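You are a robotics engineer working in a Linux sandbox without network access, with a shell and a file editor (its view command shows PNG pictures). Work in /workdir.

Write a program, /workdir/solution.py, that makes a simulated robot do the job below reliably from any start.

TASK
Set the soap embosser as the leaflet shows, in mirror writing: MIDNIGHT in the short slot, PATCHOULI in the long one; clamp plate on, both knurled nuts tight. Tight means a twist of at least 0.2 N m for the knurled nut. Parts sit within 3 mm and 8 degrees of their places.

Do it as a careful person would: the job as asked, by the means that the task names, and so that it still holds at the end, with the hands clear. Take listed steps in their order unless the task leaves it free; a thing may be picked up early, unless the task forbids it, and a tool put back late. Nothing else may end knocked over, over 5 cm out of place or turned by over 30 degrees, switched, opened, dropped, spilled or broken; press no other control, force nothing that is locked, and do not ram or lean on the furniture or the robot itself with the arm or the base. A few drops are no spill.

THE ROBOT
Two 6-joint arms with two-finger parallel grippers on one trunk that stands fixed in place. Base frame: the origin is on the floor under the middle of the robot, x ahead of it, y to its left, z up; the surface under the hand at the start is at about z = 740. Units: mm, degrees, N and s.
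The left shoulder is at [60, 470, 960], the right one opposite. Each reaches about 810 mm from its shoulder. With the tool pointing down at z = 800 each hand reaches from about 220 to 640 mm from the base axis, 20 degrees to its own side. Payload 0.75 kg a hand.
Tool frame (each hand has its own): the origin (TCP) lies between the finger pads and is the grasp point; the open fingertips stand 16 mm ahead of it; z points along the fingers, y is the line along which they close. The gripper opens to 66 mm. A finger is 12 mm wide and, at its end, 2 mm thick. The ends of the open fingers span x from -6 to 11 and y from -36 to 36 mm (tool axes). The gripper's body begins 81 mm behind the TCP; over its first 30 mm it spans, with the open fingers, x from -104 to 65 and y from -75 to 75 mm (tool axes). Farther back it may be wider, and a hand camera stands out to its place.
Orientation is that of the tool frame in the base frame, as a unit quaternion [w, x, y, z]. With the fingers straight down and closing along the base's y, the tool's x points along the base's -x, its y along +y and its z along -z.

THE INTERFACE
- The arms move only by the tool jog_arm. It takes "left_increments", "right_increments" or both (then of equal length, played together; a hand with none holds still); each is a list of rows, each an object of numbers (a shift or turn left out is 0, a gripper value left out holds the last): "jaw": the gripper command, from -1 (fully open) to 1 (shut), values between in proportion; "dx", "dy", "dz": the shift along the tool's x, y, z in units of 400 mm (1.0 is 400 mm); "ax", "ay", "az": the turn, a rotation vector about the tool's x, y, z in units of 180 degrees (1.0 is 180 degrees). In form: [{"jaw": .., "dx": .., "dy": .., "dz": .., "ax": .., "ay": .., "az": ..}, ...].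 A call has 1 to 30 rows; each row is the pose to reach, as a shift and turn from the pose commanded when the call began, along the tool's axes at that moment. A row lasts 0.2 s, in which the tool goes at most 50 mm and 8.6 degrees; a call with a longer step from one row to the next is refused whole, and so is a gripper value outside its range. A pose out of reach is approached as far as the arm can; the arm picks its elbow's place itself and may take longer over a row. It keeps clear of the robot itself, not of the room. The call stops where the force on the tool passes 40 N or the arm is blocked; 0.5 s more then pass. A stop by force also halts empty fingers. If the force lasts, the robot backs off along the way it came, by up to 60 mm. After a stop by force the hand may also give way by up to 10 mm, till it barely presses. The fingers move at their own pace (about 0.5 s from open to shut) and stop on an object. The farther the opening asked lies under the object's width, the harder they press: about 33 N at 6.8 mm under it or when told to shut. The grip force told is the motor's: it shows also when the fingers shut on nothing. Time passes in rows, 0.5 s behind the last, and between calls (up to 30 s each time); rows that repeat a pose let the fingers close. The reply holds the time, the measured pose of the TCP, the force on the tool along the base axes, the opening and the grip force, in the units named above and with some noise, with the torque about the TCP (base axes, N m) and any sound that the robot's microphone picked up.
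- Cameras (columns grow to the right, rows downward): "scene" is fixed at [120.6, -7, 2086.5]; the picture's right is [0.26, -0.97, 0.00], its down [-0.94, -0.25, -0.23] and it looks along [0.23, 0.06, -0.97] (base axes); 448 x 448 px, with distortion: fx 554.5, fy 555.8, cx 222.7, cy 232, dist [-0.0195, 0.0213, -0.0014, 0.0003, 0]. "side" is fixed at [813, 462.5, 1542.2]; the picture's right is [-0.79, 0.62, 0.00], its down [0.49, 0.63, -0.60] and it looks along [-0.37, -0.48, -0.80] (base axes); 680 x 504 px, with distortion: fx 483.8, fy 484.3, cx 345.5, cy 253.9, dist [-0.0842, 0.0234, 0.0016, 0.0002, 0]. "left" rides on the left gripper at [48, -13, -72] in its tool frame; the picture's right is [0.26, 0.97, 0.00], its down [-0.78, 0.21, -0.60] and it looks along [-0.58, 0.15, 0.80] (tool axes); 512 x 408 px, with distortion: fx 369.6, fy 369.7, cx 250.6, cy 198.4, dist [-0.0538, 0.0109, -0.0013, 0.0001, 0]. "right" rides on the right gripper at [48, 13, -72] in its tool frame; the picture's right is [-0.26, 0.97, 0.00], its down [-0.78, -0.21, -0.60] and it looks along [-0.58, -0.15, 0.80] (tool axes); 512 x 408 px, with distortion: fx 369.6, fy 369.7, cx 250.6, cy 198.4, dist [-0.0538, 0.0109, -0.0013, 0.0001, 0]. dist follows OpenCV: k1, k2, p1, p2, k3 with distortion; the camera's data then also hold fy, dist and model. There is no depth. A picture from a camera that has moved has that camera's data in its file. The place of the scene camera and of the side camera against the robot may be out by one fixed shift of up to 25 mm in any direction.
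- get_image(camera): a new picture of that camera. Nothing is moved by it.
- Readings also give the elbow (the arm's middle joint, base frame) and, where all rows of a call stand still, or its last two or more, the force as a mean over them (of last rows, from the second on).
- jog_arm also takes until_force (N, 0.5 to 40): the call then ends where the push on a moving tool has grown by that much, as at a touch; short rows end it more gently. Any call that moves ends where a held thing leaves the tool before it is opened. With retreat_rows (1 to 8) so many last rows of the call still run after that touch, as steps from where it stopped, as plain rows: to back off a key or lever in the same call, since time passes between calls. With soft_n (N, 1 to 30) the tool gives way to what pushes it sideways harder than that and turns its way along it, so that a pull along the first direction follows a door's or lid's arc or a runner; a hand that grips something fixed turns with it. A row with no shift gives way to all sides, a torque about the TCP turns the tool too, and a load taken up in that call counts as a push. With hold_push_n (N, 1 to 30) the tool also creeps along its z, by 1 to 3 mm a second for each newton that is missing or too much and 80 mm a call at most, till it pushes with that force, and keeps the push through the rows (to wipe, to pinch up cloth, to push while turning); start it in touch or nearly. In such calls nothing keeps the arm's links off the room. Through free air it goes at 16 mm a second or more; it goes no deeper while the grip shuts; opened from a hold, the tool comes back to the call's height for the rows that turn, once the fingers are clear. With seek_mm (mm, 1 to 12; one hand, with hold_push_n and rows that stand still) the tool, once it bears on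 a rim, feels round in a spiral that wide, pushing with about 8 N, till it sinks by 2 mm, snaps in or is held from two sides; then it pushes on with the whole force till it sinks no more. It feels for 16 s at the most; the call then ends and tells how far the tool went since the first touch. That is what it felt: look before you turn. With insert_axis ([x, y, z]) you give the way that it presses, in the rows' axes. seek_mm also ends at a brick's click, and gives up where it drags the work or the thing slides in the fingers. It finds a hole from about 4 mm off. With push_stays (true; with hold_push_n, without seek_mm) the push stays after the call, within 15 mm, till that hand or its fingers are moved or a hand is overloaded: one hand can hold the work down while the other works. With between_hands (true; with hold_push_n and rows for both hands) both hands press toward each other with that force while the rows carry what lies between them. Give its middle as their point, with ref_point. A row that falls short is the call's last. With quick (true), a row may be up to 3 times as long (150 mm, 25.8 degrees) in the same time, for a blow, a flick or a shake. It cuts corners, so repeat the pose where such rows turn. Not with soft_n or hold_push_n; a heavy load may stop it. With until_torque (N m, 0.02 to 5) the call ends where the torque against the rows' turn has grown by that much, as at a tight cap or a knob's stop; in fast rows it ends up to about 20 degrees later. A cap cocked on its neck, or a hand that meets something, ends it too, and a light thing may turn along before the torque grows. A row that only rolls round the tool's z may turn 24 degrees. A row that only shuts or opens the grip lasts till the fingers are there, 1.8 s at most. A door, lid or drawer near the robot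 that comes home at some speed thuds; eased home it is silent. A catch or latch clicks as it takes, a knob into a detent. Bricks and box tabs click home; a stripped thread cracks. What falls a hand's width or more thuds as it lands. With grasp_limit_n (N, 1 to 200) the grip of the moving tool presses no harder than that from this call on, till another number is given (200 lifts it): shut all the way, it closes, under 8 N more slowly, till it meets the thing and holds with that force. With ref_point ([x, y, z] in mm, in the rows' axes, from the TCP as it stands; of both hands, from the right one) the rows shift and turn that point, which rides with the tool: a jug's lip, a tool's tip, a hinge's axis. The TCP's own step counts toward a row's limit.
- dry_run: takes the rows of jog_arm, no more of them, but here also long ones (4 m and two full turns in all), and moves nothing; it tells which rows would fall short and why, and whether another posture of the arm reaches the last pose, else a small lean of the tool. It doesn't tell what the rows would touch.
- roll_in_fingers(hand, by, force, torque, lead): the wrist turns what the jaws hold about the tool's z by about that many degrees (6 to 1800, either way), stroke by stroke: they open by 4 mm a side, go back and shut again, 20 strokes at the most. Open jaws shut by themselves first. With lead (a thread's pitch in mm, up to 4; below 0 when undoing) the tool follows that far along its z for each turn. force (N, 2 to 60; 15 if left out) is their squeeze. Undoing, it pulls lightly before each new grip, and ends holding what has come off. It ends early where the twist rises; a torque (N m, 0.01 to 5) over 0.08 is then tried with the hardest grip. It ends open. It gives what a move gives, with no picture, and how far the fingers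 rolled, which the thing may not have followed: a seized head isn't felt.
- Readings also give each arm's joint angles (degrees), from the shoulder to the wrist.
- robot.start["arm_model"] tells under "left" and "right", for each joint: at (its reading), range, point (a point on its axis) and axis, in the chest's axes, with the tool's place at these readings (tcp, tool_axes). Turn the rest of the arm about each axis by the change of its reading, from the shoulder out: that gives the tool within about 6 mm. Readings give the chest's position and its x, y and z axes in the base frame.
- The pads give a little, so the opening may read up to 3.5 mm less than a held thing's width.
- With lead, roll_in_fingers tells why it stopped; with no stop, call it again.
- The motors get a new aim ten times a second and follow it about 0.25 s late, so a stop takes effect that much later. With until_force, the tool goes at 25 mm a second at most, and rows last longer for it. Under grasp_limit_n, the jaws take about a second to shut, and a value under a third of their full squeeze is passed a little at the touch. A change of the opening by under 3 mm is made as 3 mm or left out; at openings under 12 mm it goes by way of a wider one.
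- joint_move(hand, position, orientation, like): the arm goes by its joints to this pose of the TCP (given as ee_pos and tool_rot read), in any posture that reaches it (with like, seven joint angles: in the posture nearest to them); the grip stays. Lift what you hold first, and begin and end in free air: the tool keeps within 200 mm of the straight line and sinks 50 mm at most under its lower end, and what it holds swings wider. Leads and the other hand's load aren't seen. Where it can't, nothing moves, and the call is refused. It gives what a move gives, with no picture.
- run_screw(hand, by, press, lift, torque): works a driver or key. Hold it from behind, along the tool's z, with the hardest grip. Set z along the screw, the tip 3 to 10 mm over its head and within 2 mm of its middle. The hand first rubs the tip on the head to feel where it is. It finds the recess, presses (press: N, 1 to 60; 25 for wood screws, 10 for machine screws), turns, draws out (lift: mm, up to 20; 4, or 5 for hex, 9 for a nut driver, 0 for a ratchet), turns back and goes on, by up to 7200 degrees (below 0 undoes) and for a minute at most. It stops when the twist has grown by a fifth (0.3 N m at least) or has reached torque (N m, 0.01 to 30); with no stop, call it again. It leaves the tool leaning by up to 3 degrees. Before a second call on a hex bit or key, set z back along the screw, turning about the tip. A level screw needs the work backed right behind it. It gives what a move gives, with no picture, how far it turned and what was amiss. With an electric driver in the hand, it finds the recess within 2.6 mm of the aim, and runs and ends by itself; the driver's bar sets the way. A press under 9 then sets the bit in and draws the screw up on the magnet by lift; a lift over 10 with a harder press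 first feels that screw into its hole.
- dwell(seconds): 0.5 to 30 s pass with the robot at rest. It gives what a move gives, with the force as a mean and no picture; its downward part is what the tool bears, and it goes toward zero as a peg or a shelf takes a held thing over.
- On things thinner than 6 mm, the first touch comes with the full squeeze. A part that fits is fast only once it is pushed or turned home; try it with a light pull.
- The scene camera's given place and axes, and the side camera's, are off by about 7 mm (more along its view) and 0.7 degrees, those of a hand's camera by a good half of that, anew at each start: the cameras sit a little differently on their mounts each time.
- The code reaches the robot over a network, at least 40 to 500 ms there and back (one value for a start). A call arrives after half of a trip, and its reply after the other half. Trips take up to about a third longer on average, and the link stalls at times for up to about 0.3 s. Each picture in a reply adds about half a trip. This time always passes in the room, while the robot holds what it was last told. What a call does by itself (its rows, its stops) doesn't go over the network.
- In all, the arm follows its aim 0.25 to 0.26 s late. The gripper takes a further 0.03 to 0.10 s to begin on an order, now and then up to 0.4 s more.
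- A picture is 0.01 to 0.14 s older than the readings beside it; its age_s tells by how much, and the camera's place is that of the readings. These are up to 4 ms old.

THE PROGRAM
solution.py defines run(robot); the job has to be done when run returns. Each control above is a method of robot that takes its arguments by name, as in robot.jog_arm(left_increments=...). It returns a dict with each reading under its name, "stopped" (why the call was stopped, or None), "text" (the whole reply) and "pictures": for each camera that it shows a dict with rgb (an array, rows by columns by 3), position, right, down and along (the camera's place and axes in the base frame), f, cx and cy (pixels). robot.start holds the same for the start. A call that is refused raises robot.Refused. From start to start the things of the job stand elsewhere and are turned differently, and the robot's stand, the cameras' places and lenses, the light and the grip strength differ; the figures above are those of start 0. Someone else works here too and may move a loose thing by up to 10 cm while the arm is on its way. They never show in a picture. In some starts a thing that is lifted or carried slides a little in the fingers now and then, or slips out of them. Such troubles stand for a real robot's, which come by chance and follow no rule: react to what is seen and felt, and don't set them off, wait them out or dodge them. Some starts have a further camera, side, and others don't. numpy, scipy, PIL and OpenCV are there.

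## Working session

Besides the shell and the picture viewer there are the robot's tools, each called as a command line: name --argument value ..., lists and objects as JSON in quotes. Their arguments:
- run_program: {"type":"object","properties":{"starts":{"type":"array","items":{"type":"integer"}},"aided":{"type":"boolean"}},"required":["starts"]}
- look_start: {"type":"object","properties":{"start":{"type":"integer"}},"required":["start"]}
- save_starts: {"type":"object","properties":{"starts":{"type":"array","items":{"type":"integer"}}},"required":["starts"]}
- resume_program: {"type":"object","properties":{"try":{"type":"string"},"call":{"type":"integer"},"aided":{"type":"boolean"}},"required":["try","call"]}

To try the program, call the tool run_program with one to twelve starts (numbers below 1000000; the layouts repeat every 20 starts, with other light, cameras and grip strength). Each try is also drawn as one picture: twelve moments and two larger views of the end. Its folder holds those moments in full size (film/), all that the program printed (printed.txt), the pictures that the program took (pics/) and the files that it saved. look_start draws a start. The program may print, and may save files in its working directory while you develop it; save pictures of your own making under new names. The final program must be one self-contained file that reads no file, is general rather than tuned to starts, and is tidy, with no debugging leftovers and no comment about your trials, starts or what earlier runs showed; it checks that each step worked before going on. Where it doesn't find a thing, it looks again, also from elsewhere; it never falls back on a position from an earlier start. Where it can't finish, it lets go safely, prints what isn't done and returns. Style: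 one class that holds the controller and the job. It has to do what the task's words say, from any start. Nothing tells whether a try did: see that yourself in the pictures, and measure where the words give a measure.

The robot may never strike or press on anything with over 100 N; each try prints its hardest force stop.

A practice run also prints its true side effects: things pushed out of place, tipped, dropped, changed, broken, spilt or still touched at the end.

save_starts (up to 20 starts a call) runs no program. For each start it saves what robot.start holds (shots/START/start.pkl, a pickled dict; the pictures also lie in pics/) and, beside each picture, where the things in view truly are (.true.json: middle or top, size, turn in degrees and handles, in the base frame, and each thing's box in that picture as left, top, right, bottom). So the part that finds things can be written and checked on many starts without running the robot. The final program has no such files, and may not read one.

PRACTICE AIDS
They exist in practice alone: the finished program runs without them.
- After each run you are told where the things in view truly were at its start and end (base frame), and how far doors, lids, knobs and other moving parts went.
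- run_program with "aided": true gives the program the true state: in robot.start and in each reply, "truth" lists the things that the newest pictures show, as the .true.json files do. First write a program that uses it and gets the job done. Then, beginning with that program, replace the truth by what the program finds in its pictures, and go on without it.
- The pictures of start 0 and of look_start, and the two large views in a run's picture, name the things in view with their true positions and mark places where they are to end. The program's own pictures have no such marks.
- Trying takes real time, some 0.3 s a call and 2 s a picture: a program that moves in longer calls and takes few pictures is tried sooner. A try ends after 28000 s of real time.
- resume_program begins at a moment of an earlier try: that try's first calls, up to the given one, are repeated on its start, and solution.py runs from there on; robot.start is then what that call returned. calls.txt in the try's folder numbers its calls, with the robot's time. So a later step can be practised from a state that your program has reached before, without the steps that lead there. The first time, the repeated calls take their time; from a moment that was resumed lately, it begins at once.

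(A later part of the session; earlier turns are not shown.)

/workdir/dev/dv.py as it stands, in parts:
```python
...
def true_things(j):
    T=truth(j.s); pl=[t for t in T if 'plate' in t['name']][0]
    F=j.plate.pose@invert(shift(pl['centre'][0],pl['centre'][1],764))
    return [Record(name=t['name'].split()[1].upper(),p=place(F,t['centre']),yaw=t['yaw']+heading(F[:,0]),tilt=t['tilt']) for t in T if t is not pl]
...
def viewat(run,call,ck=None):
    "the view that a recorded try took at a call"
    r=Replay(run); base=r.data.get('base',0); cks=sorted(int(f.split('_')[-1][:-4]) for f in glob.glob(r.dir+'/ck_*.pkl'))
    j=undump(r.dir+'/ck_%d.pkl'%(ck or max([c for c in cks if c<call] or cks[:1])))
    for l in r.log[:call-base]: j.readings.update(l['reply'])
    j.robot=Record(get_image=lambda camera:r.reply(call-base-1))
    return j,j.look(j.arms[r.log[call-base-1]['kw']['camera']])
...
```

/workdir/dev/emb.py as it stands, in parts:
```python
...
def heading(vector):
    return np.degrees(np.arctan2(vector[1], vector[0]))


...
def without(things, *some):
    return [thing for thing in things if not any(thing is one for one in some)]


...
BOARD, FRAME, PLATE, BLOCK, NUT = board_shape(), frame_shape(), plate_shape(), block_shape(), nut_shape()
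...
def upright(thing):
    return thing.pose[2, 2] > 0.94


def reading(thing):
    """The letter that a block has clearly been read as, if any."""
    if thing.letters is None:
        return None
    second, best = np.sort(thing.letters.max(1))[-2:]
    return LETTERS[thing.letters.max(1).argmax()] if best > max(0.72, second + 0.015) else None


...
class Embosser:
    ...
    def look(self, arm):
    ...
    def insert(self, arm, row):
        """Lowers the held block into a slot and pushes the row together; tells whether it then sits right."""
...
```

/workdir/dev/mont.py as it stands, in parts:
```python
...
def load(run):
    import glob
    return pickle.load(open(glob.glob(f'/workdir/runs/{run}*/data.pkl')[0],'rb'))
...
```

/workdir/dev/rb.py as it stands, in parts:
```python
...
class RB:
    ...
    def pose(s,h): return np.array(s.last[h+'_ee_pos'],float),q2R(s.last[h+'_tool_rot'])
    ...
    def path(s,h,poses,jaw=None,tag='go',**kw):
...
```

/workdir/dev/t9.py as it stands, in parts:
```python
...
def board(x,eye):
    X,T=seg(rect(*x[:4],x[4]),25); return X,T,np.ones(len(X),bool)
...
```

```bash
cd /workdir/dev; cat > ev.py <<'EOF'
import sys; sys.path.insert(0,'/workdir/dev')
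from dv import *
for run in sys.argv[1:]:
    d=pickle.load(open(rundir(run)+'/log.pkl','rb'))
    for i,l in enumerate(d['log']):
        r=l['reply']; t=[x for x in r['text'].split('\n') if not x.startswith(('left_','right_','chest','t:')) and x and 'torque grew' not in x]
        if l['name']!='get_image' and t:
            n='left' if 'left_increments' in l['kw'] or l['kw'].get('hand')=='left' else 'right'
            print(run[4:],i+1+d.get('base',0),'/'.join(l['why'][-4:-2]),n[0],len(l['kw'].get(n+'_increments',[])),np.round(r[n+'_ee_pos']),r[n+'_opening'],' '.join(t)[:130])
EOF
python3 ev.py 016_start{0,2,4,8,9,11,12,14,16,18}
```

```text
start0 2 park/travel l 19 [300. 491. 991.] 66.1 left joints allow a turn about the tool's z of: [170.0, -180.0]
start0 4 park/travel r 15 [ 298. -489.  990.] 66.1 right joints allow a turn about the tool's z of: [180.0, -170.0]
start0 6 calibrate/travel l 19 [348.  84. 911.] 66.1 left joints allow a turn about the tool's z of: [170.0, -170.0]
start0 8 calibrate/travel l 11 [360.  24. 911.] 66.1 left joints allow a turn about the tool's z of: [230.0, -110.0]
start0 10 calibrate/travel l 11 [377. -22. 895.] 66.1 left joints allow a turn about the tool's z of: [280.0, -60.0]
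start0 12 calibrate/travel l 19 [291.  78. 868.] 66.1 left joints allow a turn about the tool's z of: [220.0, -130.0]
start0 14 calibrate/travel l 19 [375.  94. 915.] 66.1 left joints allow a turn about the tool's z of: [130.0, -210.0]
start0 16 calibrate/travel l 11 [429. 147. 886.] 66.1 left joints allow a turn about the tool's z of: [80.0, -260.0]
start0 19 scan/travel l 11 [505. 348. 902.] 66.1 left joints allow a turn about the tool's z of: [120.0, -220.0]
start0 21 scan/travel l 11 [417. 275. 900.] 66.1 left joints allow a turn about the tool's z of: [130.0, -210.0]
start0 23 scan/travel l 11 [258. 212. 900.] 66.1 left joints allow a turn about the tool's z of: [140.0, -210.0]
start0 25 scan/travel l 11 [240. 268. 902.] 66.1 left joints allow a turn about the tool's z of: [160.0, -180.0]
start0 27 scan/travel l 11 [326. 342. 901.] 66.1 left joints allow a turn about the tool's z of: [140.0, -200.0]
start0 29 scan/travel l 11 [254. 359. 900.] 66.1 left joints allow a turn about the tool's z of: [130.0, -210.0]
start0 31 scan/travel l 14 [500. 159. 883.] 66.1 left joints allow a turn about the tool's z of: [120.0, -220.0]
start0 33 scan/travel l 11 [512. 205. 899.] 66.1 left joints allow a turn about the tool's z of: [110.0, -230.0]
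start0 35 scan/travel l 11 [498. 251. 901.] 66.1 left joints allow a turn about the tool's z of: [160.0, -190.0]
start0 37 scan/travel l 19 [354. 213. 901.] 66.1 left joints allow a turn about the tool's z of: [230.0, -110.0]
start0 39 scan/travel l 11 [262. 216. 901.] 66.1 left joints allow a turn about the tool's z of: [220.0, -120.0]
start0 41 scan/travel l 11 [447. 213. 900.] 66.1 left joints allow a turn about the tool's z of: [230.0, -110.0]
start0 43 park/travel l 14 [287. 487. 988.] 66.1 left joints allow a turn about the tool's z of: [160.0, -180.0]
start0 44 park/travel l 11 [287. 486. 988.] 66.1 left joints allow a turn about the tool's z of: [160.0, -180.0]
start0 45 calibrate/travel r 19 [338.  -4. 898.] 66.1 right joints allow a turn about the tool's z of: [170.0, -170.0]
start0 47 calibrate/travel r 11 [303.  66. 890.] 66.1 right joints allow a turn about the tool's z of: [120.0, -230.0]
start0 49 calibrate/travel r 11 [297.  67. 889.] 66.1 right joints allow a turn about the tool's z of: [120.0, -230.0]
start0 51 calibrate/travel r 11 [282.  31. 873.] 66.1 right joints allow a turn about the tool's z of: [130.0, -220.0]
start0 53 calibrate/travel r 19 [394. -17. 905.] 66.1 right joints allow a turn about the tool's z of: [220.0, -120.0]
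start0 55 calibrate/travel r 11 [452. -29. 887.] 66.1 right joints allow a turn about the tool's z of: [250.0, -90.0]
start0 58 scan/travel r 11 [ 509. -237.  911.] 66.1 right joints allow a turn about the tool's z of: [220.0, -120.0]
start0 60 scan/travel r 11 [ 345. -167.  906.] 66.1 right joints allow a turn about the tool's z of: [220.0, -130.0]
start0 62 scan/travel r 11 [ 238. -156.  904.] 66.1 right joints allow a turn about the tool's z of: [180.0, -160.0]
start0 64 scan/travel r 11 [ 481. -154.  900.] 66.1 right joints allow a turn about the tool's z of: [180.0, -160.0]
start0 66 scan/travel r 16 [242. -94. 904.] 66.1 right joints allow a turn about the tool's z of: [110.0, -230.0]
start0 68 scan/travel r 11 [330. -91. 902.] 66.1 right joints allow a turn about the tool's z of: [110.0, -240.0]
start0 70 scan/travel r 11 [427. -88. 903.] 66.1 right joints allow a turn about the tool's z of: [100.0, -240.0]
start0 72 scan/travel r 11 [476. -52. 884.] 66.1 right joints allow a turn about the tool's z of: [90.0, -260.0]
start0 74 scan/travel r 11 [ 266. -155.  903.] 66.1 right joints allow a turn about the tool's z of: [90.0, -250.0]
start0 76 park/travel r 17 [ 305. -490.  993.] 66.1 right joints allow a turn about the tool's z of: [170.0, -170.0]
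start0 77 park/travel r 11 [ 303. -489.  986.] 66.1 right joints allow a turn about the tool's z of: [180.0, -170.0]
start0 78 close_views/travel l 12 [542. 363. 781.] 66.1 left joints allow a turn about the tool's z of: [170.0, -180.0]
start0 80 close_views/travel l 12 [580. 331. 811.] 66.1 left joints allow a turn about the tool's z of: [210.0, -130.0]
start0 82 park/travel l 19 [291. 490. 990.] 66.1 left joints allow a turn about the tool's z of: [160.0, -180.0]
start0 83 approach/travel r 20 [ 503. -133.  813.] 66.1 right joints allow a turn about the tool's z of: [250.0, -90.0]
start0 85 pick/slide r 5 [ 501. -134.  792.] 22.3 right joints allow a turn about the tool's z of: [250.0, -90.0]
start0 86 pick/settle r 2 [ 504. -134.  794.] 22.3 right joints allow a turn about the tool's z of: [250.0, -90.0]
start0 87 pick/slide r 5 [ 504. -134.  774.] 22.3 right joints allow a turn about the tool's z of: [250.0, -90.0]
start0 88 set_letter/pick r 2 [ 504. -134.  774.] 12.5 right joints allow a turn about the tool's z of: [250.0, -90.0]
start0 89 pick/slide r 5 [ 502. -134.  818.] 12.5 right joints allow a turn about the tool's z of: [250.0, -90.0]
start0 91 put_down/travel r 19 [364. -98. 808.] 12.5 right joints allow a turn about the tool's z of: [150.0, -190.0]
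start0 93 put_down/slide r 7 [364. -97. 778.] 12.5 right joints allow a turn about the tool's z of: [150.0, -190.0]
start0 94 put_down/slide r 3 [366. -96. 774.] 12.5 right joints allow a turn about the tool's z of: [150.0, -190.0]
start0 95 put_down/release r 2 [366. -96. 773.] 20.6 right joints allow a turn about the tool's z of: [150.0, -190.0]
start0 96 release/slide r 7 [367. -95. 812.] 20.6 right joints allow a turn about the tool's z of: [150.0, -190.0]
start0 97 put_down/release r 2 [367. -95. 813.] 65.8 right joints allow a turn about the tool's z of: [150.0, -190.0]
start0 99 park/travel r 21 [ 302. -490.  989.] 65.8 right joints allow a turn about the tool's z of: [180.0, -170.0]
start0 100 approach/travel l 23 [358. -79. 809.] 66.1 left joints allow a turn about the tool's z of: [170.0, -170.0]
start0 102 pick/slide l 5 [365. -85. 794.] 22.3 left joints allow a turn about the tool's z of: [170.0, -170.0]
start0 103 pick/settle l 2 [368. -85. 794.] 22.3 left joints allow a turn about the tool's z of: [170.0, -170.0]
start0 104 pick/slide l 5 [369. -90. 774.] 22.3 left joints allow a turn about the tool's z of: [170.0, -170.0]
start0 105 set_letter/pick l 2 [370. -91. 774.] 12.8 left joints allow a turn about the tool's z of: [170.0, -170.0]
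start0 106 pick/slide l 5 [371. -90. 820.] 12.8 left joints allow a turn about the tool's z of: [170.0, -170.0]
start0 108 insert/travel l 11 [470.  20. 819.] 12.8 left joints allow a turn about the tool's z of: [110.0, -240.0]
start0 110 insert/slide l 2 [469.  21. 814.] 12.8 left joints allow a turn about the tool's z of: [110.0, -240.0]
start0 111 insert/settle l 2 [471.  18. 816.] 12.8 left joints allow a turn about the tool's z of: [110.0, -240.0]
start0 112 insert/settle l 2 [468.  20. 811.] 12.8 left joints allow a turn about the tool's z of: [110.0, -240.0]
start0 113 insert/slide l 5 [469.  20. 794.] 12.8 left joints allow a turn about the tool's z of: [100.0, -240.0]
start0 114 insert/settle l 2 [472.  17. 798.] 12.8 left joints allow a turn about the tool's z of: [110.0, -240.0]
start0 115 insert/settle l 2 [470.  18. 795.] 12.8 left joints allow a turn about the tool's z of: [110.0, -240.0]
start0 116 move/slide l 5 [471.  18. 787.] 12.8 left joints allow a turn about the tool's z of: [100.0, -240.0]
start0 117 move/slide l 3 [470.  16. 786.] 12.8 left joints allow a turn about the tool's z of: [110.0, -240.0]
start0 118 insert/release l 2 [470.  16. 786.] 20.9 left joints allow a turn about the tool's z of: [110.0, -240.0]
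start0 119 release/slide l 7 [473.  25. 824.] 20.9 left joints allow a turn about the tool's z of: [110.0, -240.0]
start0 120 insert/release l 2 [472.  27. 824.] 66.1 left joints allow a turn about the tool's z of: [110.0, -240.0]
start0 122 park/travel l 19 [293. 489. 991.] 66.1 left joints allow a turn about the tool's z of: [160.0, -180.0]
start0 123 approach/travel r 21 [ 493. -220.  812.] 65.8 right joints allow a turn about the tool's z of: [70.0, -280.0]
start0 125 pick/slide r 5 [ 493. -220.  793.] 22.0 right joints allow a turn about the tool's z of: [70.0, -270.0]
start0 126 pick/settle r 2 [ 496. -220.  797.] 22.0 right joints allow a turn about the tool's z of: [70.0, -270.0]
start0 127 pick/settle r 2 [ 495. -220.  794.] 22.0 right joints allow a turn about the tool's z of: [70.0, -270.0]
start0 128 pick/slide r 5 [ 496. -220.  775.] 22.0 right joints allow a turn about the tool's z of: [70.0, -270.0]
start0 129 pick/settle r 2 [ 493. -220.  773.] 22.0 right joints allow a turn about the tool's z of: [70.0, -270.0]
start0 130 pick/settle r 2 [ 494. -220.  774.] 22.0 right joints allow a turn about the tool's z of: [70.0, -270.0]
start0 131 set_letter/pick r 2 [ 496. -219.  776.] 12.5 right joints allow a turn about the tool's z of: [70.0, -270.0]
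start0 132 pick/slide r 5 [ 493. -222.  818.] 12.5 right joints allow a turn about the tool's z of: [70.0, -270.0]
start0 134 put_down/travel r 19 [364. -95. 815.] 12.5 right joints allow a turn about the tool's z of: [150.0, -190.0]
start0 136 put_down/slide r 7 [366. -96. 781.] 12.5 right joints allow a turn about the tool's z of: [150.0, -190.0]
start0 137 put_down/settle r 2 [364. -98. 778.] 12.5 right joints allow a turn about the tool's z of: [150.0, -190.0]
start0 138 put_down/settle r 2 [365. -97. 780.] 12.5 right joints allow a turn about the tool's z of: [150.0, -190.0]
start0 139 put_down/slide r 3 [365. -97. 774.] 12.5 right joints allow a turn about the tool's z of: [150.0, -190.0]
start0 140 put_down/release r 2 [364. -97. 773.] 20.6 right joints allow a turn about the tool's z of: [150.0, -190.0]
start0 141 release/slide r 7 [363. -99. 810.] 20.6 right joints allow a turn about the tool's z of: [150.0, -190.0]
start0 142 put_down/release r 2 [364. -99. 811.] 65.5 right joints allow a turn about the tool's z of: [150.0, -190.0]
start0 144 park/travel r 21 [ 303. -492.  989.] 65.5 right joints allow a turn about the tool's z of: [180.0, -170.0]
start0 145 approach/travel l 23 [363. -83. 811.] 66.1 left joints allow a turn about the tool's z of: [170.0, -170.0]
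start0 147 pick/slide l 5 [364. -84. 794.] 22.3 left joints allow a turn about the tool's z of: [170.0, -170.0]
start0 148 pick/settle l 2 [366. -87. 796.] 22.3 left joints allow a turn about the tool's z of: [170.0, -170.0]
start0 149 pick/settle l 2 [366. -86. 794.] 22.3 left joints allow a turn about the tool's z of: [170.0, -170.0]
start0 150 pick/slide l 5 [367. -90. 772.] 22.3 left joints allow a turn about the tool's z of: [170.0, -170.0]
start0 151 pick/settle l 2 [368. -90. 772.] 22.3 left joints allow a turn about the tool's z of: [170.0, -170.0]
start0 152 pick/settle l 2 [369. -90. 774.] 22.3 left joints allow a turn about the tool's z of: [170.0, -170.0]
start0 153 set_letter/pick l 2 [368. -91. 776.] 12.8 left joints allow a turn about the tool's z of: [170.0, -170.0]
start0 154 pick/slide l 5 [368. -90. 820.] 12.8 left joints allow a turn about the tool's z of: [170.0, -170.0]
start0 156 insert/travel l 11 [473.  34. 822.] 12.8 left joints allow a turn about the tool's z of: [100.0, -240.0]
start0 158 insert/slide l 2 [473.  32. 821.] 12.8 left joints allow a turn about the tool's z of: [100.0, -240.0]
start0 159 insert/settle l 2 [469.  36. 813.] 12.8 left joints allow a turn about the tool's z of: [100.0, -240.0]
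start0 160 insert/settle l 2 [470.  34. 815.] 12.8 left joints allow a turn about the tool's z of: [100.0, -240.0]
start0 161 insert/slide l 5 [470.  33. 794.] 12.8 left joints allow a turn about the tool's z of: [100.0, -240.0]
start0 162 insert/settle l 2 [469.  34. 794.] 12.8 left joints allow a turn about the tool's z of: [100.0, -240.0]
start0 163 insert/settle l 2 [469.  33. 797.] 12.8 left joints allow a turn about the tool's z of: [100.0, -240.0]
start0 164 insert/settle l 2 [469.  35. 795.] 12.8 left joints allow a turn about the tool's z of: [100.0, -240.0]
start0 165 insert/settle l 2 [470.  34. 796.] 12.8 left joints allow a turn about the tool's z of: [100.0, -240.0]
start0 166 move/slide l 5 [471.  34. 789.] 12.8 left joints allow a turn about the tool's z of: [100.0, -240.0]
start0 167 move/slide l 4 [470.  31. 787.] 12.8 left joints allow a turn about the tool's z of: [100.0, -240.0]
start0 168 insert/release l 2 [469.  29. 786.] 20.9 left joints allow a turn about the tool's z of: [100.0, -240.0]
start0 169 release/slide l 7 [470.  40. 823.] 20.9 left joints allow a turn about the tool's z of: [100.0, -240.0]
start0 170 insert/release l 2 [471.  42. 823.] 66.1 left joints allow a turn about the tool's z of: [100.0, -240.0]
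start0 172 approach/travel l 27 [272. 314. 807.] 66.1 left joints allow a turn about the tool's z of: [260.0, -90.0]
start0 174 pick/slide l 5 [270. 314. 790.] 22.3 left joints allow a turn about the tool's z of: [260.0, -90.0]
start0 175 pick/settle l 2 [272. 314. 790.] 22.3 left joints allow a turn about the tool's z of: [260.0, -90.0]
start0 176 pick/slide l 5 [272. 312. 771.] 22.3 left joints allow a turn about the tool's z of: [260.0, -90.0]
start0 177 set_letter/pick l 2 [272. 312. 771.] 12.5 left joints allow a turn about the tool's z of: [260.0, -90.0]
start0 178 pick/slide l 5 [270. 315. 814.] 12.5 left joints allow a turn about the tool's z of: [260.0, -90.0]
start0 180 put_down/travel l 27 [346. 220. 815.] 12.5 left joints allow a turn about the tool's z of: [120.0, -220.0]
start0 182 put_down/slide l 7 [346. 220. 785.] 12.5 left joints allow a turn about the tool's z of: [120.0, -220.0]
start0 183 put_down/settle l 2 [343. 221. 783.] 12.5 left joints allow a turn about the tool's z of: [120.0, -220.0]
start0 184 put_down/slide l 3 [342. 222. 779.] 12.5 left joints allow a turn about the tool's z of: [120.0, -220.0]
start0 185 put_down/release l 2 [342. 221. 778.] 20.6 left joints allow a turn about the tool's z of: [120.0, -220.0]
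start0 186 release/slide l 7 [341. 222. 814.] 20.6 left joints allow a turn about the tool's z of: [120.0, -220.0]
start0 187 put_down/release l 2 [341. 222. 815.] 66.1 left joints allow a turn about the tool's z of: [120.0, -220.0]
start0 189 approach/travel l 19 [339. 226. 815.] 66.1 left joints allow a turn about the tool's z of: [250.0, -100.0]
start0 191 pick/slide l 5 [342. 226. 797.] 22.3 left joints allow a turn about the tool's z of: [250.0, -100.0]
< truncated lines 131-8800 >
...ool's z of: [80.0, -270.0]
start18 1894 close_views/travel l 28 [346. 136. 824.] 65.7 left joints allow a turn about the tool's z of: [220.0, -120.0]
start18 1896 approach/travel l 19 [411. 224. 807.] 65.7 left joints allow a turn about the tool's z of: [120.0, -220.0]
start18 1898 pick/slide l 3 [411. 225. 788.] 22.0 left joints allow a turn about the tool's z of: [130.0, -220.0]
start18 1899 pick/settle l 2 [414. 218. 802.] 22.0 left joints allow a turn about the tool's z of: [120.0, -220.0]
start18 1900 pick/settle l 2 [413. 224. 798.] 22.0 left joints allow a turn about the tool's z of: [120.0, -220.0]
start18 1901 pick/slide l 5 [412. 222. 776.] 22.0 left joints allow a turn about the tool's z of: [130.0, -220.0]
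start18 1902 set_letter/pick l 2 [411. 223. 776.] 12.7 left joints allow a turn about the tool's z of: [130.0, -220.0]
start18 1903 pick/slide l 5 [412. 221. 821.] 12.7 left joints allow a turn about the tool's z of: [130.0, -220.0]
start18 1905 put_down/travel l 19 [355. 181. 812.] 12.7 left joints allow a turn about the tool's z of: [240.0, -110.0]
start18 1907 put_down/slide l 7 [355. 181. 781.] 12.7 left joints allow a turn about the tool's z of: [240.0, -110.0]
start18 1908 put_down/slide l 3 [354. 181. 777.] 12.7 left joints allow a turn about the tool's z of: [240.0, -110.0]
start18 1909 put_down/release l 2 [354. 182. 776.] 20.8 left joints allow a turn about the tool's z of: [240.0, -110.0]
start18 1910 release/slide l 7 [352. 182. 814.] 20.8 left joints allow a turn about the tool's z of: [240.0, -110.0]
start18 1911 put_down/release l 2 [353. 182. 815.] 66.0 left joints allow a turn about the tool's z of: [240.0, -110.0]
start18 1913 approach/travel l 30 [382. 182. 807.] 66.0 left joints allow a turn about the tool's z of: [30.0, -320.0]
start18 1915 recover/free_hand l 2 [382. 182. 807.] 66.0 left joints allow a turn about the tool's z of: [30.0, -320.0]
start18 1916 free_hand/slide l 7 [397. 186. 843.] 66.0 left joints allow a turn about the tool's z of: [30.0, -310.0]
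start18 1917 recover/free_hand l 2 [398. 186. 843.] 66.0 left joints allow a turn about the tool's z of: [30.0, -310.0]
start18 1918 park/travel l 27 [308. 480. 992.] 66.0 left joints allow a turn about the tool's z of: [170.0, -180.0]
start18 1919 recover/free_hand r 2 [ 295. -488.  987.] 66.0 right joints allow a turn about the tool's z of: [170.0, -170.0]
start18 1920 park/travel r 11 [ 296. -489.  986.] 66.0 right joints allow a turn about the tool's z of: [170.0, -170.0]
start18 1922 scan/travel l 17 [313. 131. 916.] 66.0 left joints allow a turn about the tool's z of: [210.0, -130.0]
start18 1924 scan/travel l 11 [425. 197. 912.] 66.0 left joints allow a turn about the tool's z of: [220.0, -120.0]
start18 1926 scan/travel l 11 [424.  16. 900.] 66.0 left joints allow a turn about the tool's z of: [210.0, -130.0]
start18 1928 scan/travel l 11 [529. 221. 892.] 66.0 left joints allow a turn about the tool's z of: [140.0, -200.0]
start18 1930 scan/travel l 11 [449.  79. 890.] 66.0 left joints allow a turn about the tool's z of: [140.0, -200.0]
start18 1932 scan/travel l 11 [545. 125. 873.] 66.0 left joints allow a turn about the tool's z of: [120.0, -220.0]
start18 1934 scan/travel l 11 [454. 221. 894.] 66.0 left joints allow a turn about the tool's z of: [130.0, -210.0]
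start18 1936 scan/travel l 11 [316. 203. 907.] 66.0 left joints allow a turn about the tool's z of: [140.0, -200.0]
start18 1938 scan/travel l 11 [260. 208. 906.] 66.0 left joints allow a turn about the tool's z of: [140.0, -200.0]
start18 1940 scan/travel l 11 [322. 261. 902.] 66.0 left joints allow a turn about the tool's z of: [130.0, -210.0]
start18 1942 scan/travel l 11 [320. 273. 906.] 66.0 left joints allow a turn about the tool's z of: [130.0, -210.0]
start18 1944 scan/travel l 11 [267. 202. 909.] 66.0 left joints allow a turn about the tool's z of: [160.0, -180.0]
start18 1946 scan/travel l 27 [482.  -3. 936.] 66.0 left joints allow a turn about the tool's z of: [280.0, -60.0]
start18 1948 scan/travel l 11 [548.  63. 934.] 66.0 left joints allow a turn about the tool's z of: [280.0, -60.0]
start18 1950 park/travel l 19 [308. 480. 992.] 66.0 left joints allow a turn about the tool's z of: [170.0, -180.0]
start18 1952 scan/travel r 19 [ 386. -230.  906.] 66.0 right joints allow a turn about the tool's z of: [220.0, -130.0]
start18 1954 scan/travel r 11 [ 301. -300.  907.] 66.0 right joints allow a turn about the tool's z of: [210.0, -130.0]
start18 1956 scan/travel r 11 [ 280. -209.  910.] 66.0 right joints allow a turn about the tool's z of: [180.0, -170.0]
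start18 1958 scan/travel r 11 [ 465. -220.  907.] 66.0 right joints allow a turn about the tool's z of: [210.0, -130.0]
start18 1960 scan/travel r 11 [ 552. -292.  906.] 66.0 right joints allow a turn about the tool's z of: [220.0, -120.0]
start18 1962 scan/travel r 21 [ 395. -142.  914.] 66.0 right joints allow a turn about the tool's z of: [100.0, -240.0]
start18 1964 scan/travel r 11 [ 490. -143.  912.] 66.0 right joints allow a turn about the tool's z of: [100.0, -250.0]
start18 1966 scan/travel r 11 [ 511. -112.  878.] 66.0 right joints allow a turn about the tool's z of: [100.0, -240.0]
start18 1968 close_views/travel r 11 [ 294. -160.  806.] 66.0 right joints allow a turn about the tool's z of: [120.0, -230.0]
start18 1970 close_views/travel r 11 [ 324. -184.  825.] 66.0 right joints allow a turn about the tool's z of: [180.0, -170.0]
start18 1972 park/travel r 16 [ 297. -488.  988.] 66.0 right joints allow a turn about the tool's z of: [170.0, -170.0]
start18 1973 close_views/travel l 28 [505. 201. 831.] 66.0 left joints allow a turn about the tool's z of: [60.0, -290.0]
start18 1975 close_views/travel l 29 [471. 157. 831.] 66.0 left joints allow a turn about the tool's z of: [220.0, -130.0]
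start18 1977 park/travel l 19 [308. 481. 992.] 66.0 left joints allow a turn about the tool's z of: [170.0, -180.0]
start18 1978 close_views/travel r 19 [576. -49. 843.] 66.0 right joints allow a turn about the tool's z of: [30.0, -310.0]
start18 1980 close_views/travel r 11 [574. -75. 843.] 66.0 right joints allow a turn about the tool's z of: [10.0, -340.0]
start18 1982 close_views/travel r 19 [ 290. -219.  798.] 66.0 right joints allow a turn about the tool's z of: [20.0, -320.0]
start18 1984 close_views/travel r 19 [ 246. -270.  826.] 66.0 right joints allow a turn about the tool's z of: [150.0, -190.0]
start18 1986 close_views/travel r 19 [373.  52. 795.] 66.0 right joints allow a turn about the tool's z of: [230.0, -120.0]
start18 1988 park/travel r 23 [ 296. -489.  988.] 66.0 right joints allow a turn about the tool's z of: [170.0, -170.0]
start18 1989 close_views/travel l 19 [341. 102. 826.] 66.0 left joints allow a turn about the tool's z of: [220.0, -120.0]
start18 1991 close_views/travel l 28 [379. 178. 828.] 66.0 left joints allow a turn about the tool's z of: [80.0, -270.0]
start18 1993 close_views/travel l 28 [348. 132. 831.] 66.0 left joints allow a turn about the tool's z of: [220.0, -120.0]
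start18 1995 close_views/travel l 29 [527.  46. 830.] 66.0 left joints allow a turn about the tool's z of: [60.0, -280.0]
start18 1997 close_views/travel l 11 [497.  41. 829.] 66.0 left joints allow a turn about the tool's z of: [90.0, -260.0]
start18 1999 close_views/travel l 11 [578.  39. 829.] 66.0 left joints allow a turn about the tool's z of: [40.0, -300.0]
start18 2001 close_views/travel l 11 [559.  40. 817.] 66.0 left joints allow a turn about the tool's z of: [70.0, -270.0]
start18 2003 park/travel l 27 [308. 480. 991.] 66.0 left joints allow a turn about the tool's z of: [170.0, -170.0]
start18 2004 close_views/travel r 30 [ 534. -119.  871.] 66.0 right joints allow a turn about the tool's z of: [300.0, -40.0]
start18 2005 close_views/travel r 5 [522. -68. 840.] 66.0 right joints allow a turn about the tool's z of: [320.0, -20.0]
start18 2007 close_views/travel r 27 [446. -95. 841.] 66.0 right joints allow a turn about the tool's z of: [180.0, -160.0]
start18 2009 close_views/travel r 11 [ 410. -118.  809.] 66.0 right joints allow a turn about the tool's z of: [120.0, -230.0]
start18 2011 close_views/travel r 11 [ 448. -138.  840.] 66.0 right joints allow a turn about the tool's z of: [180.0, -160.0]
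start18 2013 park/travel r 19 [ 298. -489.  987.] 66.0 right joints allow a turn about the tool's z of: [170.0, -170.0]
start18 2014 close_views/travel l 29 [382. 178. 828.] 66.0 left joints allow a turn about the tool's z of: [80.0, -270.0]
start18 2016 close_views/travel l 28 [348. 132. 831.] 66.0 left joints allow a turn about the tool's z of: [220.0, -120.0]
start18 2018 approach/travel l 11 [386. 189. 806.] 66.0 left joints allow a turn about the tool's z of: [210.0, -130.0]
start18 2020 pick/slide l 5 [380. 185. 788.] 22.3 left joints allow a turn about the tool's z of: [210.0, -140.0]
start18 2021 pick/slide l 5 [374. 182. 779.] 22.9 left joints allow a turn about the tool's z of: [210.0, -140.0]
start18 2022 pick/settle l 3 [364. 177. 776.] 23.2 left joints allow a turn about the tool's z of: [210.0, -140.0]
start18 2023 pick/settle l 3 [364. 178. 775.] 23.2 left joints allow a turn about the tool's z of: [210.0, -140.0]
start18 2024 set_letter/pick l 2 [366. 178. 776.] 13.0 left joints allow a turn about the tool's z of: [210.0, -140.0]
start18 2025 pick/slide l 4 [374. 188. 807.] 13.0 left joints allow a turn about the tool's z of: [210.0, -130.0]
start18 2027 put_down/travel l 26 [374. 201. 800.] 13.0 left joints allow a turn about the tool's z of: [30.0, -310.0]
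start18 2029 put_down/slide l 5 [367. 199. 768.] 13.0 left joints allow a turn about the tool's z of: [20.0, -320.0]
start18 2030 put_down/settle l 2 [374. 200. 774.] 13.0 left joints allow a turn about the tool's z of: [20.0, -320.0]
start18 2031 put_down/settle l 2 [365. 199. 769.] 13.0 left joints allow a turn about the tool's z of: [20.0, -320.0]
start18 2032 put_down/slide l 3 [369. 197. 767.] 13.0 left joints allow a turn about the tool's z of: [20.0, -320.0]
start18 2033 put_down/release l 2 [371. 196. 767.] 20.8 left joints allow a turn about the tool's z of: [20.0, -320.0]
start18 2034 release/slide l 7 [370. 212. 803.] 20.8 left joints allow a turn about the tool's z of: [30.0, -320.0]
start18 2035 put_down/release l 2 [371. 211. 804.] 65.7 left joints allow a turn about the tool's z of: [30.0, -320.0]
start18 2037 close_views/travel l 19 [380. 185. 823.] 65.7 left joints allow a turn about the tool's z of: [80.0, -270.0]
start18 2039 close_views/travel l 27 [343. 133. 830.] 65.7 left joints allow a turn about the tool's z of: [220.0, -120.0]
start18 2041 approach/travel l 27 [490. 179. 811.] 65.7 left joints allow a turn about the tool's z of: [50.0, -300.0]
start18 2043 pick/slide l 9 [496. 172. 795.] 22.3 left joints allow a turn about the tool's z of: [70.0, -280.0]
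start18 2044 pick/settle l 2 [490. 179. 795.] 22.3 left joints allow a turn about the tool's z of: [70.0, -280.0]
start18 2045 pick/settle l 2 [491. 176. 795.] 22.3 left joints allow a turn about the tool's z of: [70.0, -280.0]
start18 2046 pick/slide l 5 [493. 175. 777.] 22.3 left joints allow a turn about the tool's z of: [70.0, -280.0]
start18 2047 set_letter/pick l 2 [493. 176. 776.] 12.7 left joints allow a turn about the tool's z of: [70.0, -280.0]
start18 2048 pick/slide l 5 [491. 176. 819.] 12.7 left joints allow a turn about the tool's z of: [70.0, -280.0]
start18 2050 put_down/travel l 30 [491. 174. 840.] 12.7 left joints allow a turn about the tool's z of: [250.0, -90.0]
start18 2051 put_down/travel l 5 [491. 174. 812.] 12.7 left joints allow a turn about the tool's z of: [270.0, -80.0]
start18 2053 put_down/slide l 7 [491. 175. 781.] 12.7 left joints allow a turn about the tool's z of: [270.0, -80.0]
start18 2054 put_down/slide l 3 [491. 174. 776.] 12.7 left joints allow a turn about the tool's z of: [270.0, -80.0]
start18 2055 put_down/release l 2 [490. 175. 773.] 20.8 left joints allow a turn about the tool's z of: [270.0, -80.0]
start18 2056 release/slide l 7 [493. 173. 816.] 20.8 left joints allow a turn about the tool's z of: [270.0, -80.0]
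start18 2057 put_down/release l 2 [492. 173. 816.] 66.0 left joints allow a turn about the tool's z of: [270.0, -80.0]
start18 2059 close_views/travel l 30 [395. 171. 836.] 66.0 left joints allow a turn about the tool's z of: [90.0, -250.0]
start18 2060 close_views/travel l 5 [384. 172. 826.] 66.0 left joints allow a turn about the tool's z of: [80.0, -270.0]
start18 2062 close_views/travel l 28 [352. 126. 830.] 66.0 left joints allow a turn about the tool's z of: [220.0, -120.0]
start18 2064 approach/travel l 27 [517. 206. 809.] 66.0 left joints allow a turn about the tool's z of: [50.0, -290.0]
start18 2066 pick/slide l 5 [509. 197. 794.] 22.0 left joints allow a turn about the tool's z of: [50.0, -290.0]
start18 2067 pick/slide l 5 [504. 191. 776.] 22.0 left joints allow a turn about the tool's z of: [50.0, -300.0]
start18 2068 pick/settle l 2 [505. 190. 776.] 22.0 left joints allow a turn about the tool's z of: [50.0, -300.0]
start18 2069 set_letter/pick l 2 [506. 190. 778.] 13.0 left joints allow a turn about the tool's z of: [50.0, -300.0]
start18 2070 pick/slide l 5 [504. 191. 823.] 13.0 left joints allow a turn about the tool's z of: [50.0, -290.0]
start18 2072 put_down/travel l 27 [460. 189. 801.] 13.0 left joints allow a turn about the tool's z of: [120.0, -220.0]
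start18 2074 put_down/slide l 7 [464. 193. 770.] 13.0 left joints allow a turn about the tool's z of: [140.0, -210.0]
start18 2075 put_down/settle l 2 [466. 190. 772.] 13.0 left joints allow a turn about the tool's z of: [130.0, -210.0]
start18 2076 put_down/slide l 3 [466. 191. 767.] 13.0 left joints allow a turn about the tool's z of: [140.0, -210.0]
start18 2077 put_down/release l 2 [466. 191. 767.] 21.1 left joints allow a turn about the tool's z of: [140.0, -210.0]
start18 2078 release/slide l 7 [451. 191. 802.] 21.1 left joints allow a turn about the tool's z of: [130.0, -220.0]
start18 2079 put_down/release l 2 [450. 190. 803.] 66.0 left joints allow a turn about the tool's z of: [130.0, -220.0]
start18 2081 work/free_hand l 2 [450. 190. 803.] 66.0 left joints allow a turn about the tool's z of: [130.0, -220.0]
start18 2082 free_hand/slide l 7 [434. 190. 840.] 66.0 left joints allow a turn about the tool's z of: [120.0, -230.0]
start18 2083 work/free_hand l 2 [434. 191. 840.] 66.0 left joints allow a turn about the tool's z of: [120.0, -230.0]
start18 2084 park/travel l 30 [335. 474. 986.] 66.0 left joints allow a turn about the tool's z of: [160.0, -190.0]
start18 2085 park/travel l 5 [309. 480. 993.] 66.0 left joints allow a turn about the tool's z of: [170.0, -170.0]
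start18 2086 work/free_hand r 2 [ 296. -489.  987.] 66.0 right joints allow a turn about the tool's z of: [170.0, -170.0]
start18 2087 park/travel r 11 [ 296. -489.  986.] 66.0 right joints allow a turn about the tool's z of: [170.0, -170.0]
```

```bash
cd /workdir/dev; sed -i "s/and 'torque grew' not in x\]/and 'torque grew' not in x and 'joints allow' not in x]/" ev.py; python3 ev.py 016_start{0,2,4,8,9,11,12,14,16,18} | cut -c1-170 | head -24
```

```text
start2 1051 pick/slide l 5 [276. 386. 806.] 0.0 heard: thud stopped in row 5 (left hand): the held thing left the tool; the commanded pose is now the measured one
start2 1052 work/recover l 0 [276. 386. 806.] 0.0 heard: thud
start4 796 put_down/travel l 19 [380. 209. 802.] 0.0 stopped in row 19 (left hand): the held thing left the tool; the commanded pose is now the measured one
start4 797 work/recover l 0 [380. 209. 802.] 0.0 heard: thud, thud, thud
start9 210 put_down/settle l 2 [415. 211. 788.] 12.9 heard: thud, thud, thud, thud
```

```bash
cd /workdir/dev; export OMP_NUM_THREADS=1; cat >> dv.py <<'EOF'
def viewsof(run,ck,lo=0,hi=None):
    "the job at a checkpoint and the scan views taken before it"
    r=Replay(run); j=undump(r.dir+'/ck_%d.pkl'%ck); V=[]; keep=dict(j.readings); held={n:a.held for n,a in j.arms.items()}
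    for a in j.arms.values(): a.held=None
    for i,l in enumerate(r.log[:hi or ck]):
        j.readings.update(l['reply'])
        if i>=lo and l['name']=='get_image' and l['kw']['camera']!='scene':
            j.robot=Record(get_image=lambda camera:r.reply(i)); v=j.look(j.arms[l['kw']['camera']]); v.call=i+1; v.why=l['why']; V.append(v)
    j.readings=keep; j.s=int(r.dir.split('start')[1].split('_')[0])%20
    return j,V
def cks(run): return sorted(int(f.split('_')[-1][:-4]) for f in glob.glob(rundir(run)+'/ck_*.pkl'))
def audit(j):
    T=true_things(j); out=[]; used=[]
    for t in T:
        c=[x for x in j.loose if np.hypot(*(x.pose[:2,3]-t.p[:2]))<11 and x.shape is BLOCK]; used+=c
        if not c: out.append('-%s%s(%d,%d)'%(t.name,'' if t.tilt<10 else '~',*t.p[:2]))
        elif upright(c[0])!=(t.tilt<10) or (t.tilt<10 and reading(c[0])!=t.name): out.append('!%s%s>%s%s'%(t.name,'' if t.tilt<10 else '~',reading(c[0]),'' if upright(c[0]) else '~'))
    extra=[('nut' if x.shape is NUT else reading(x) or ('?' if upright(x) else '~'))+('%.2f'%x.merit)[1:] for x in without(j.loose,*used)]
    return ' '.join(out+['| +']+extra)
EOF
cat > ../t.py <<'EOF'
import sys; sys.path.insert(0,'/workdir/dev')
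from dv import *
for s in (0,2,4,8,9,11,12,14,16,18):
    run='016_start%d'%s; j=undump(rundir(run)+'/ck_%d.pkl'%cks(run)[0]); j.s=s
    print(s,cks(run)[0],audit(j), (j.board.pose[:2,3]-j.plate.pose[:2,3]).round(), round(heading(j.board.pose[:,0])-heading(j.plate.pose[:,0]),1))
EOF
python3 ../t.py | cut -c1-200
```

```text
0 81 | + nut.80 nut.78 I.64 L.61 E.61 [62. -1.] -0.0
2 81 | + nut.79 nut.73 I.70 L.67 E.66 [62.  1.] -0.0
4 82 -N(551,-63) -H~(252,-22) | + nut.81 E.64 I.56 nut.54 L.54 [62.  1.] 0.0
8 76 | + nut.86 nut.82 L.69 I.68 E.63 [62.  0.] -0.0
9 91 -I(404,199) -D(560,203) -G(590,305) | + nut.80 nut.79 L.67 I.60 E.54 [62. -1.] 0.0
11 80 | + nut.84 nut.80 ~.74 E.70 L.70 [62.  0.] -0.0
12 76 | + nut.78 L.76 nut.70 E.69 ~.61 [62.  1.] -0.0
14 74 | + nut.86 nut.81 I.73 E.72 L.66 [62. -0.] -0.0
16 83 | + nut.86 nut.81 I.72 E.72 L.71 [62. -0.] -0.0
18 101 -I(329,264) -G(334,197) -P(564,31) -A(432,156) | + nut.87 L.73 I.69 E.59 nut.53 [63.  1.] -0.2
```

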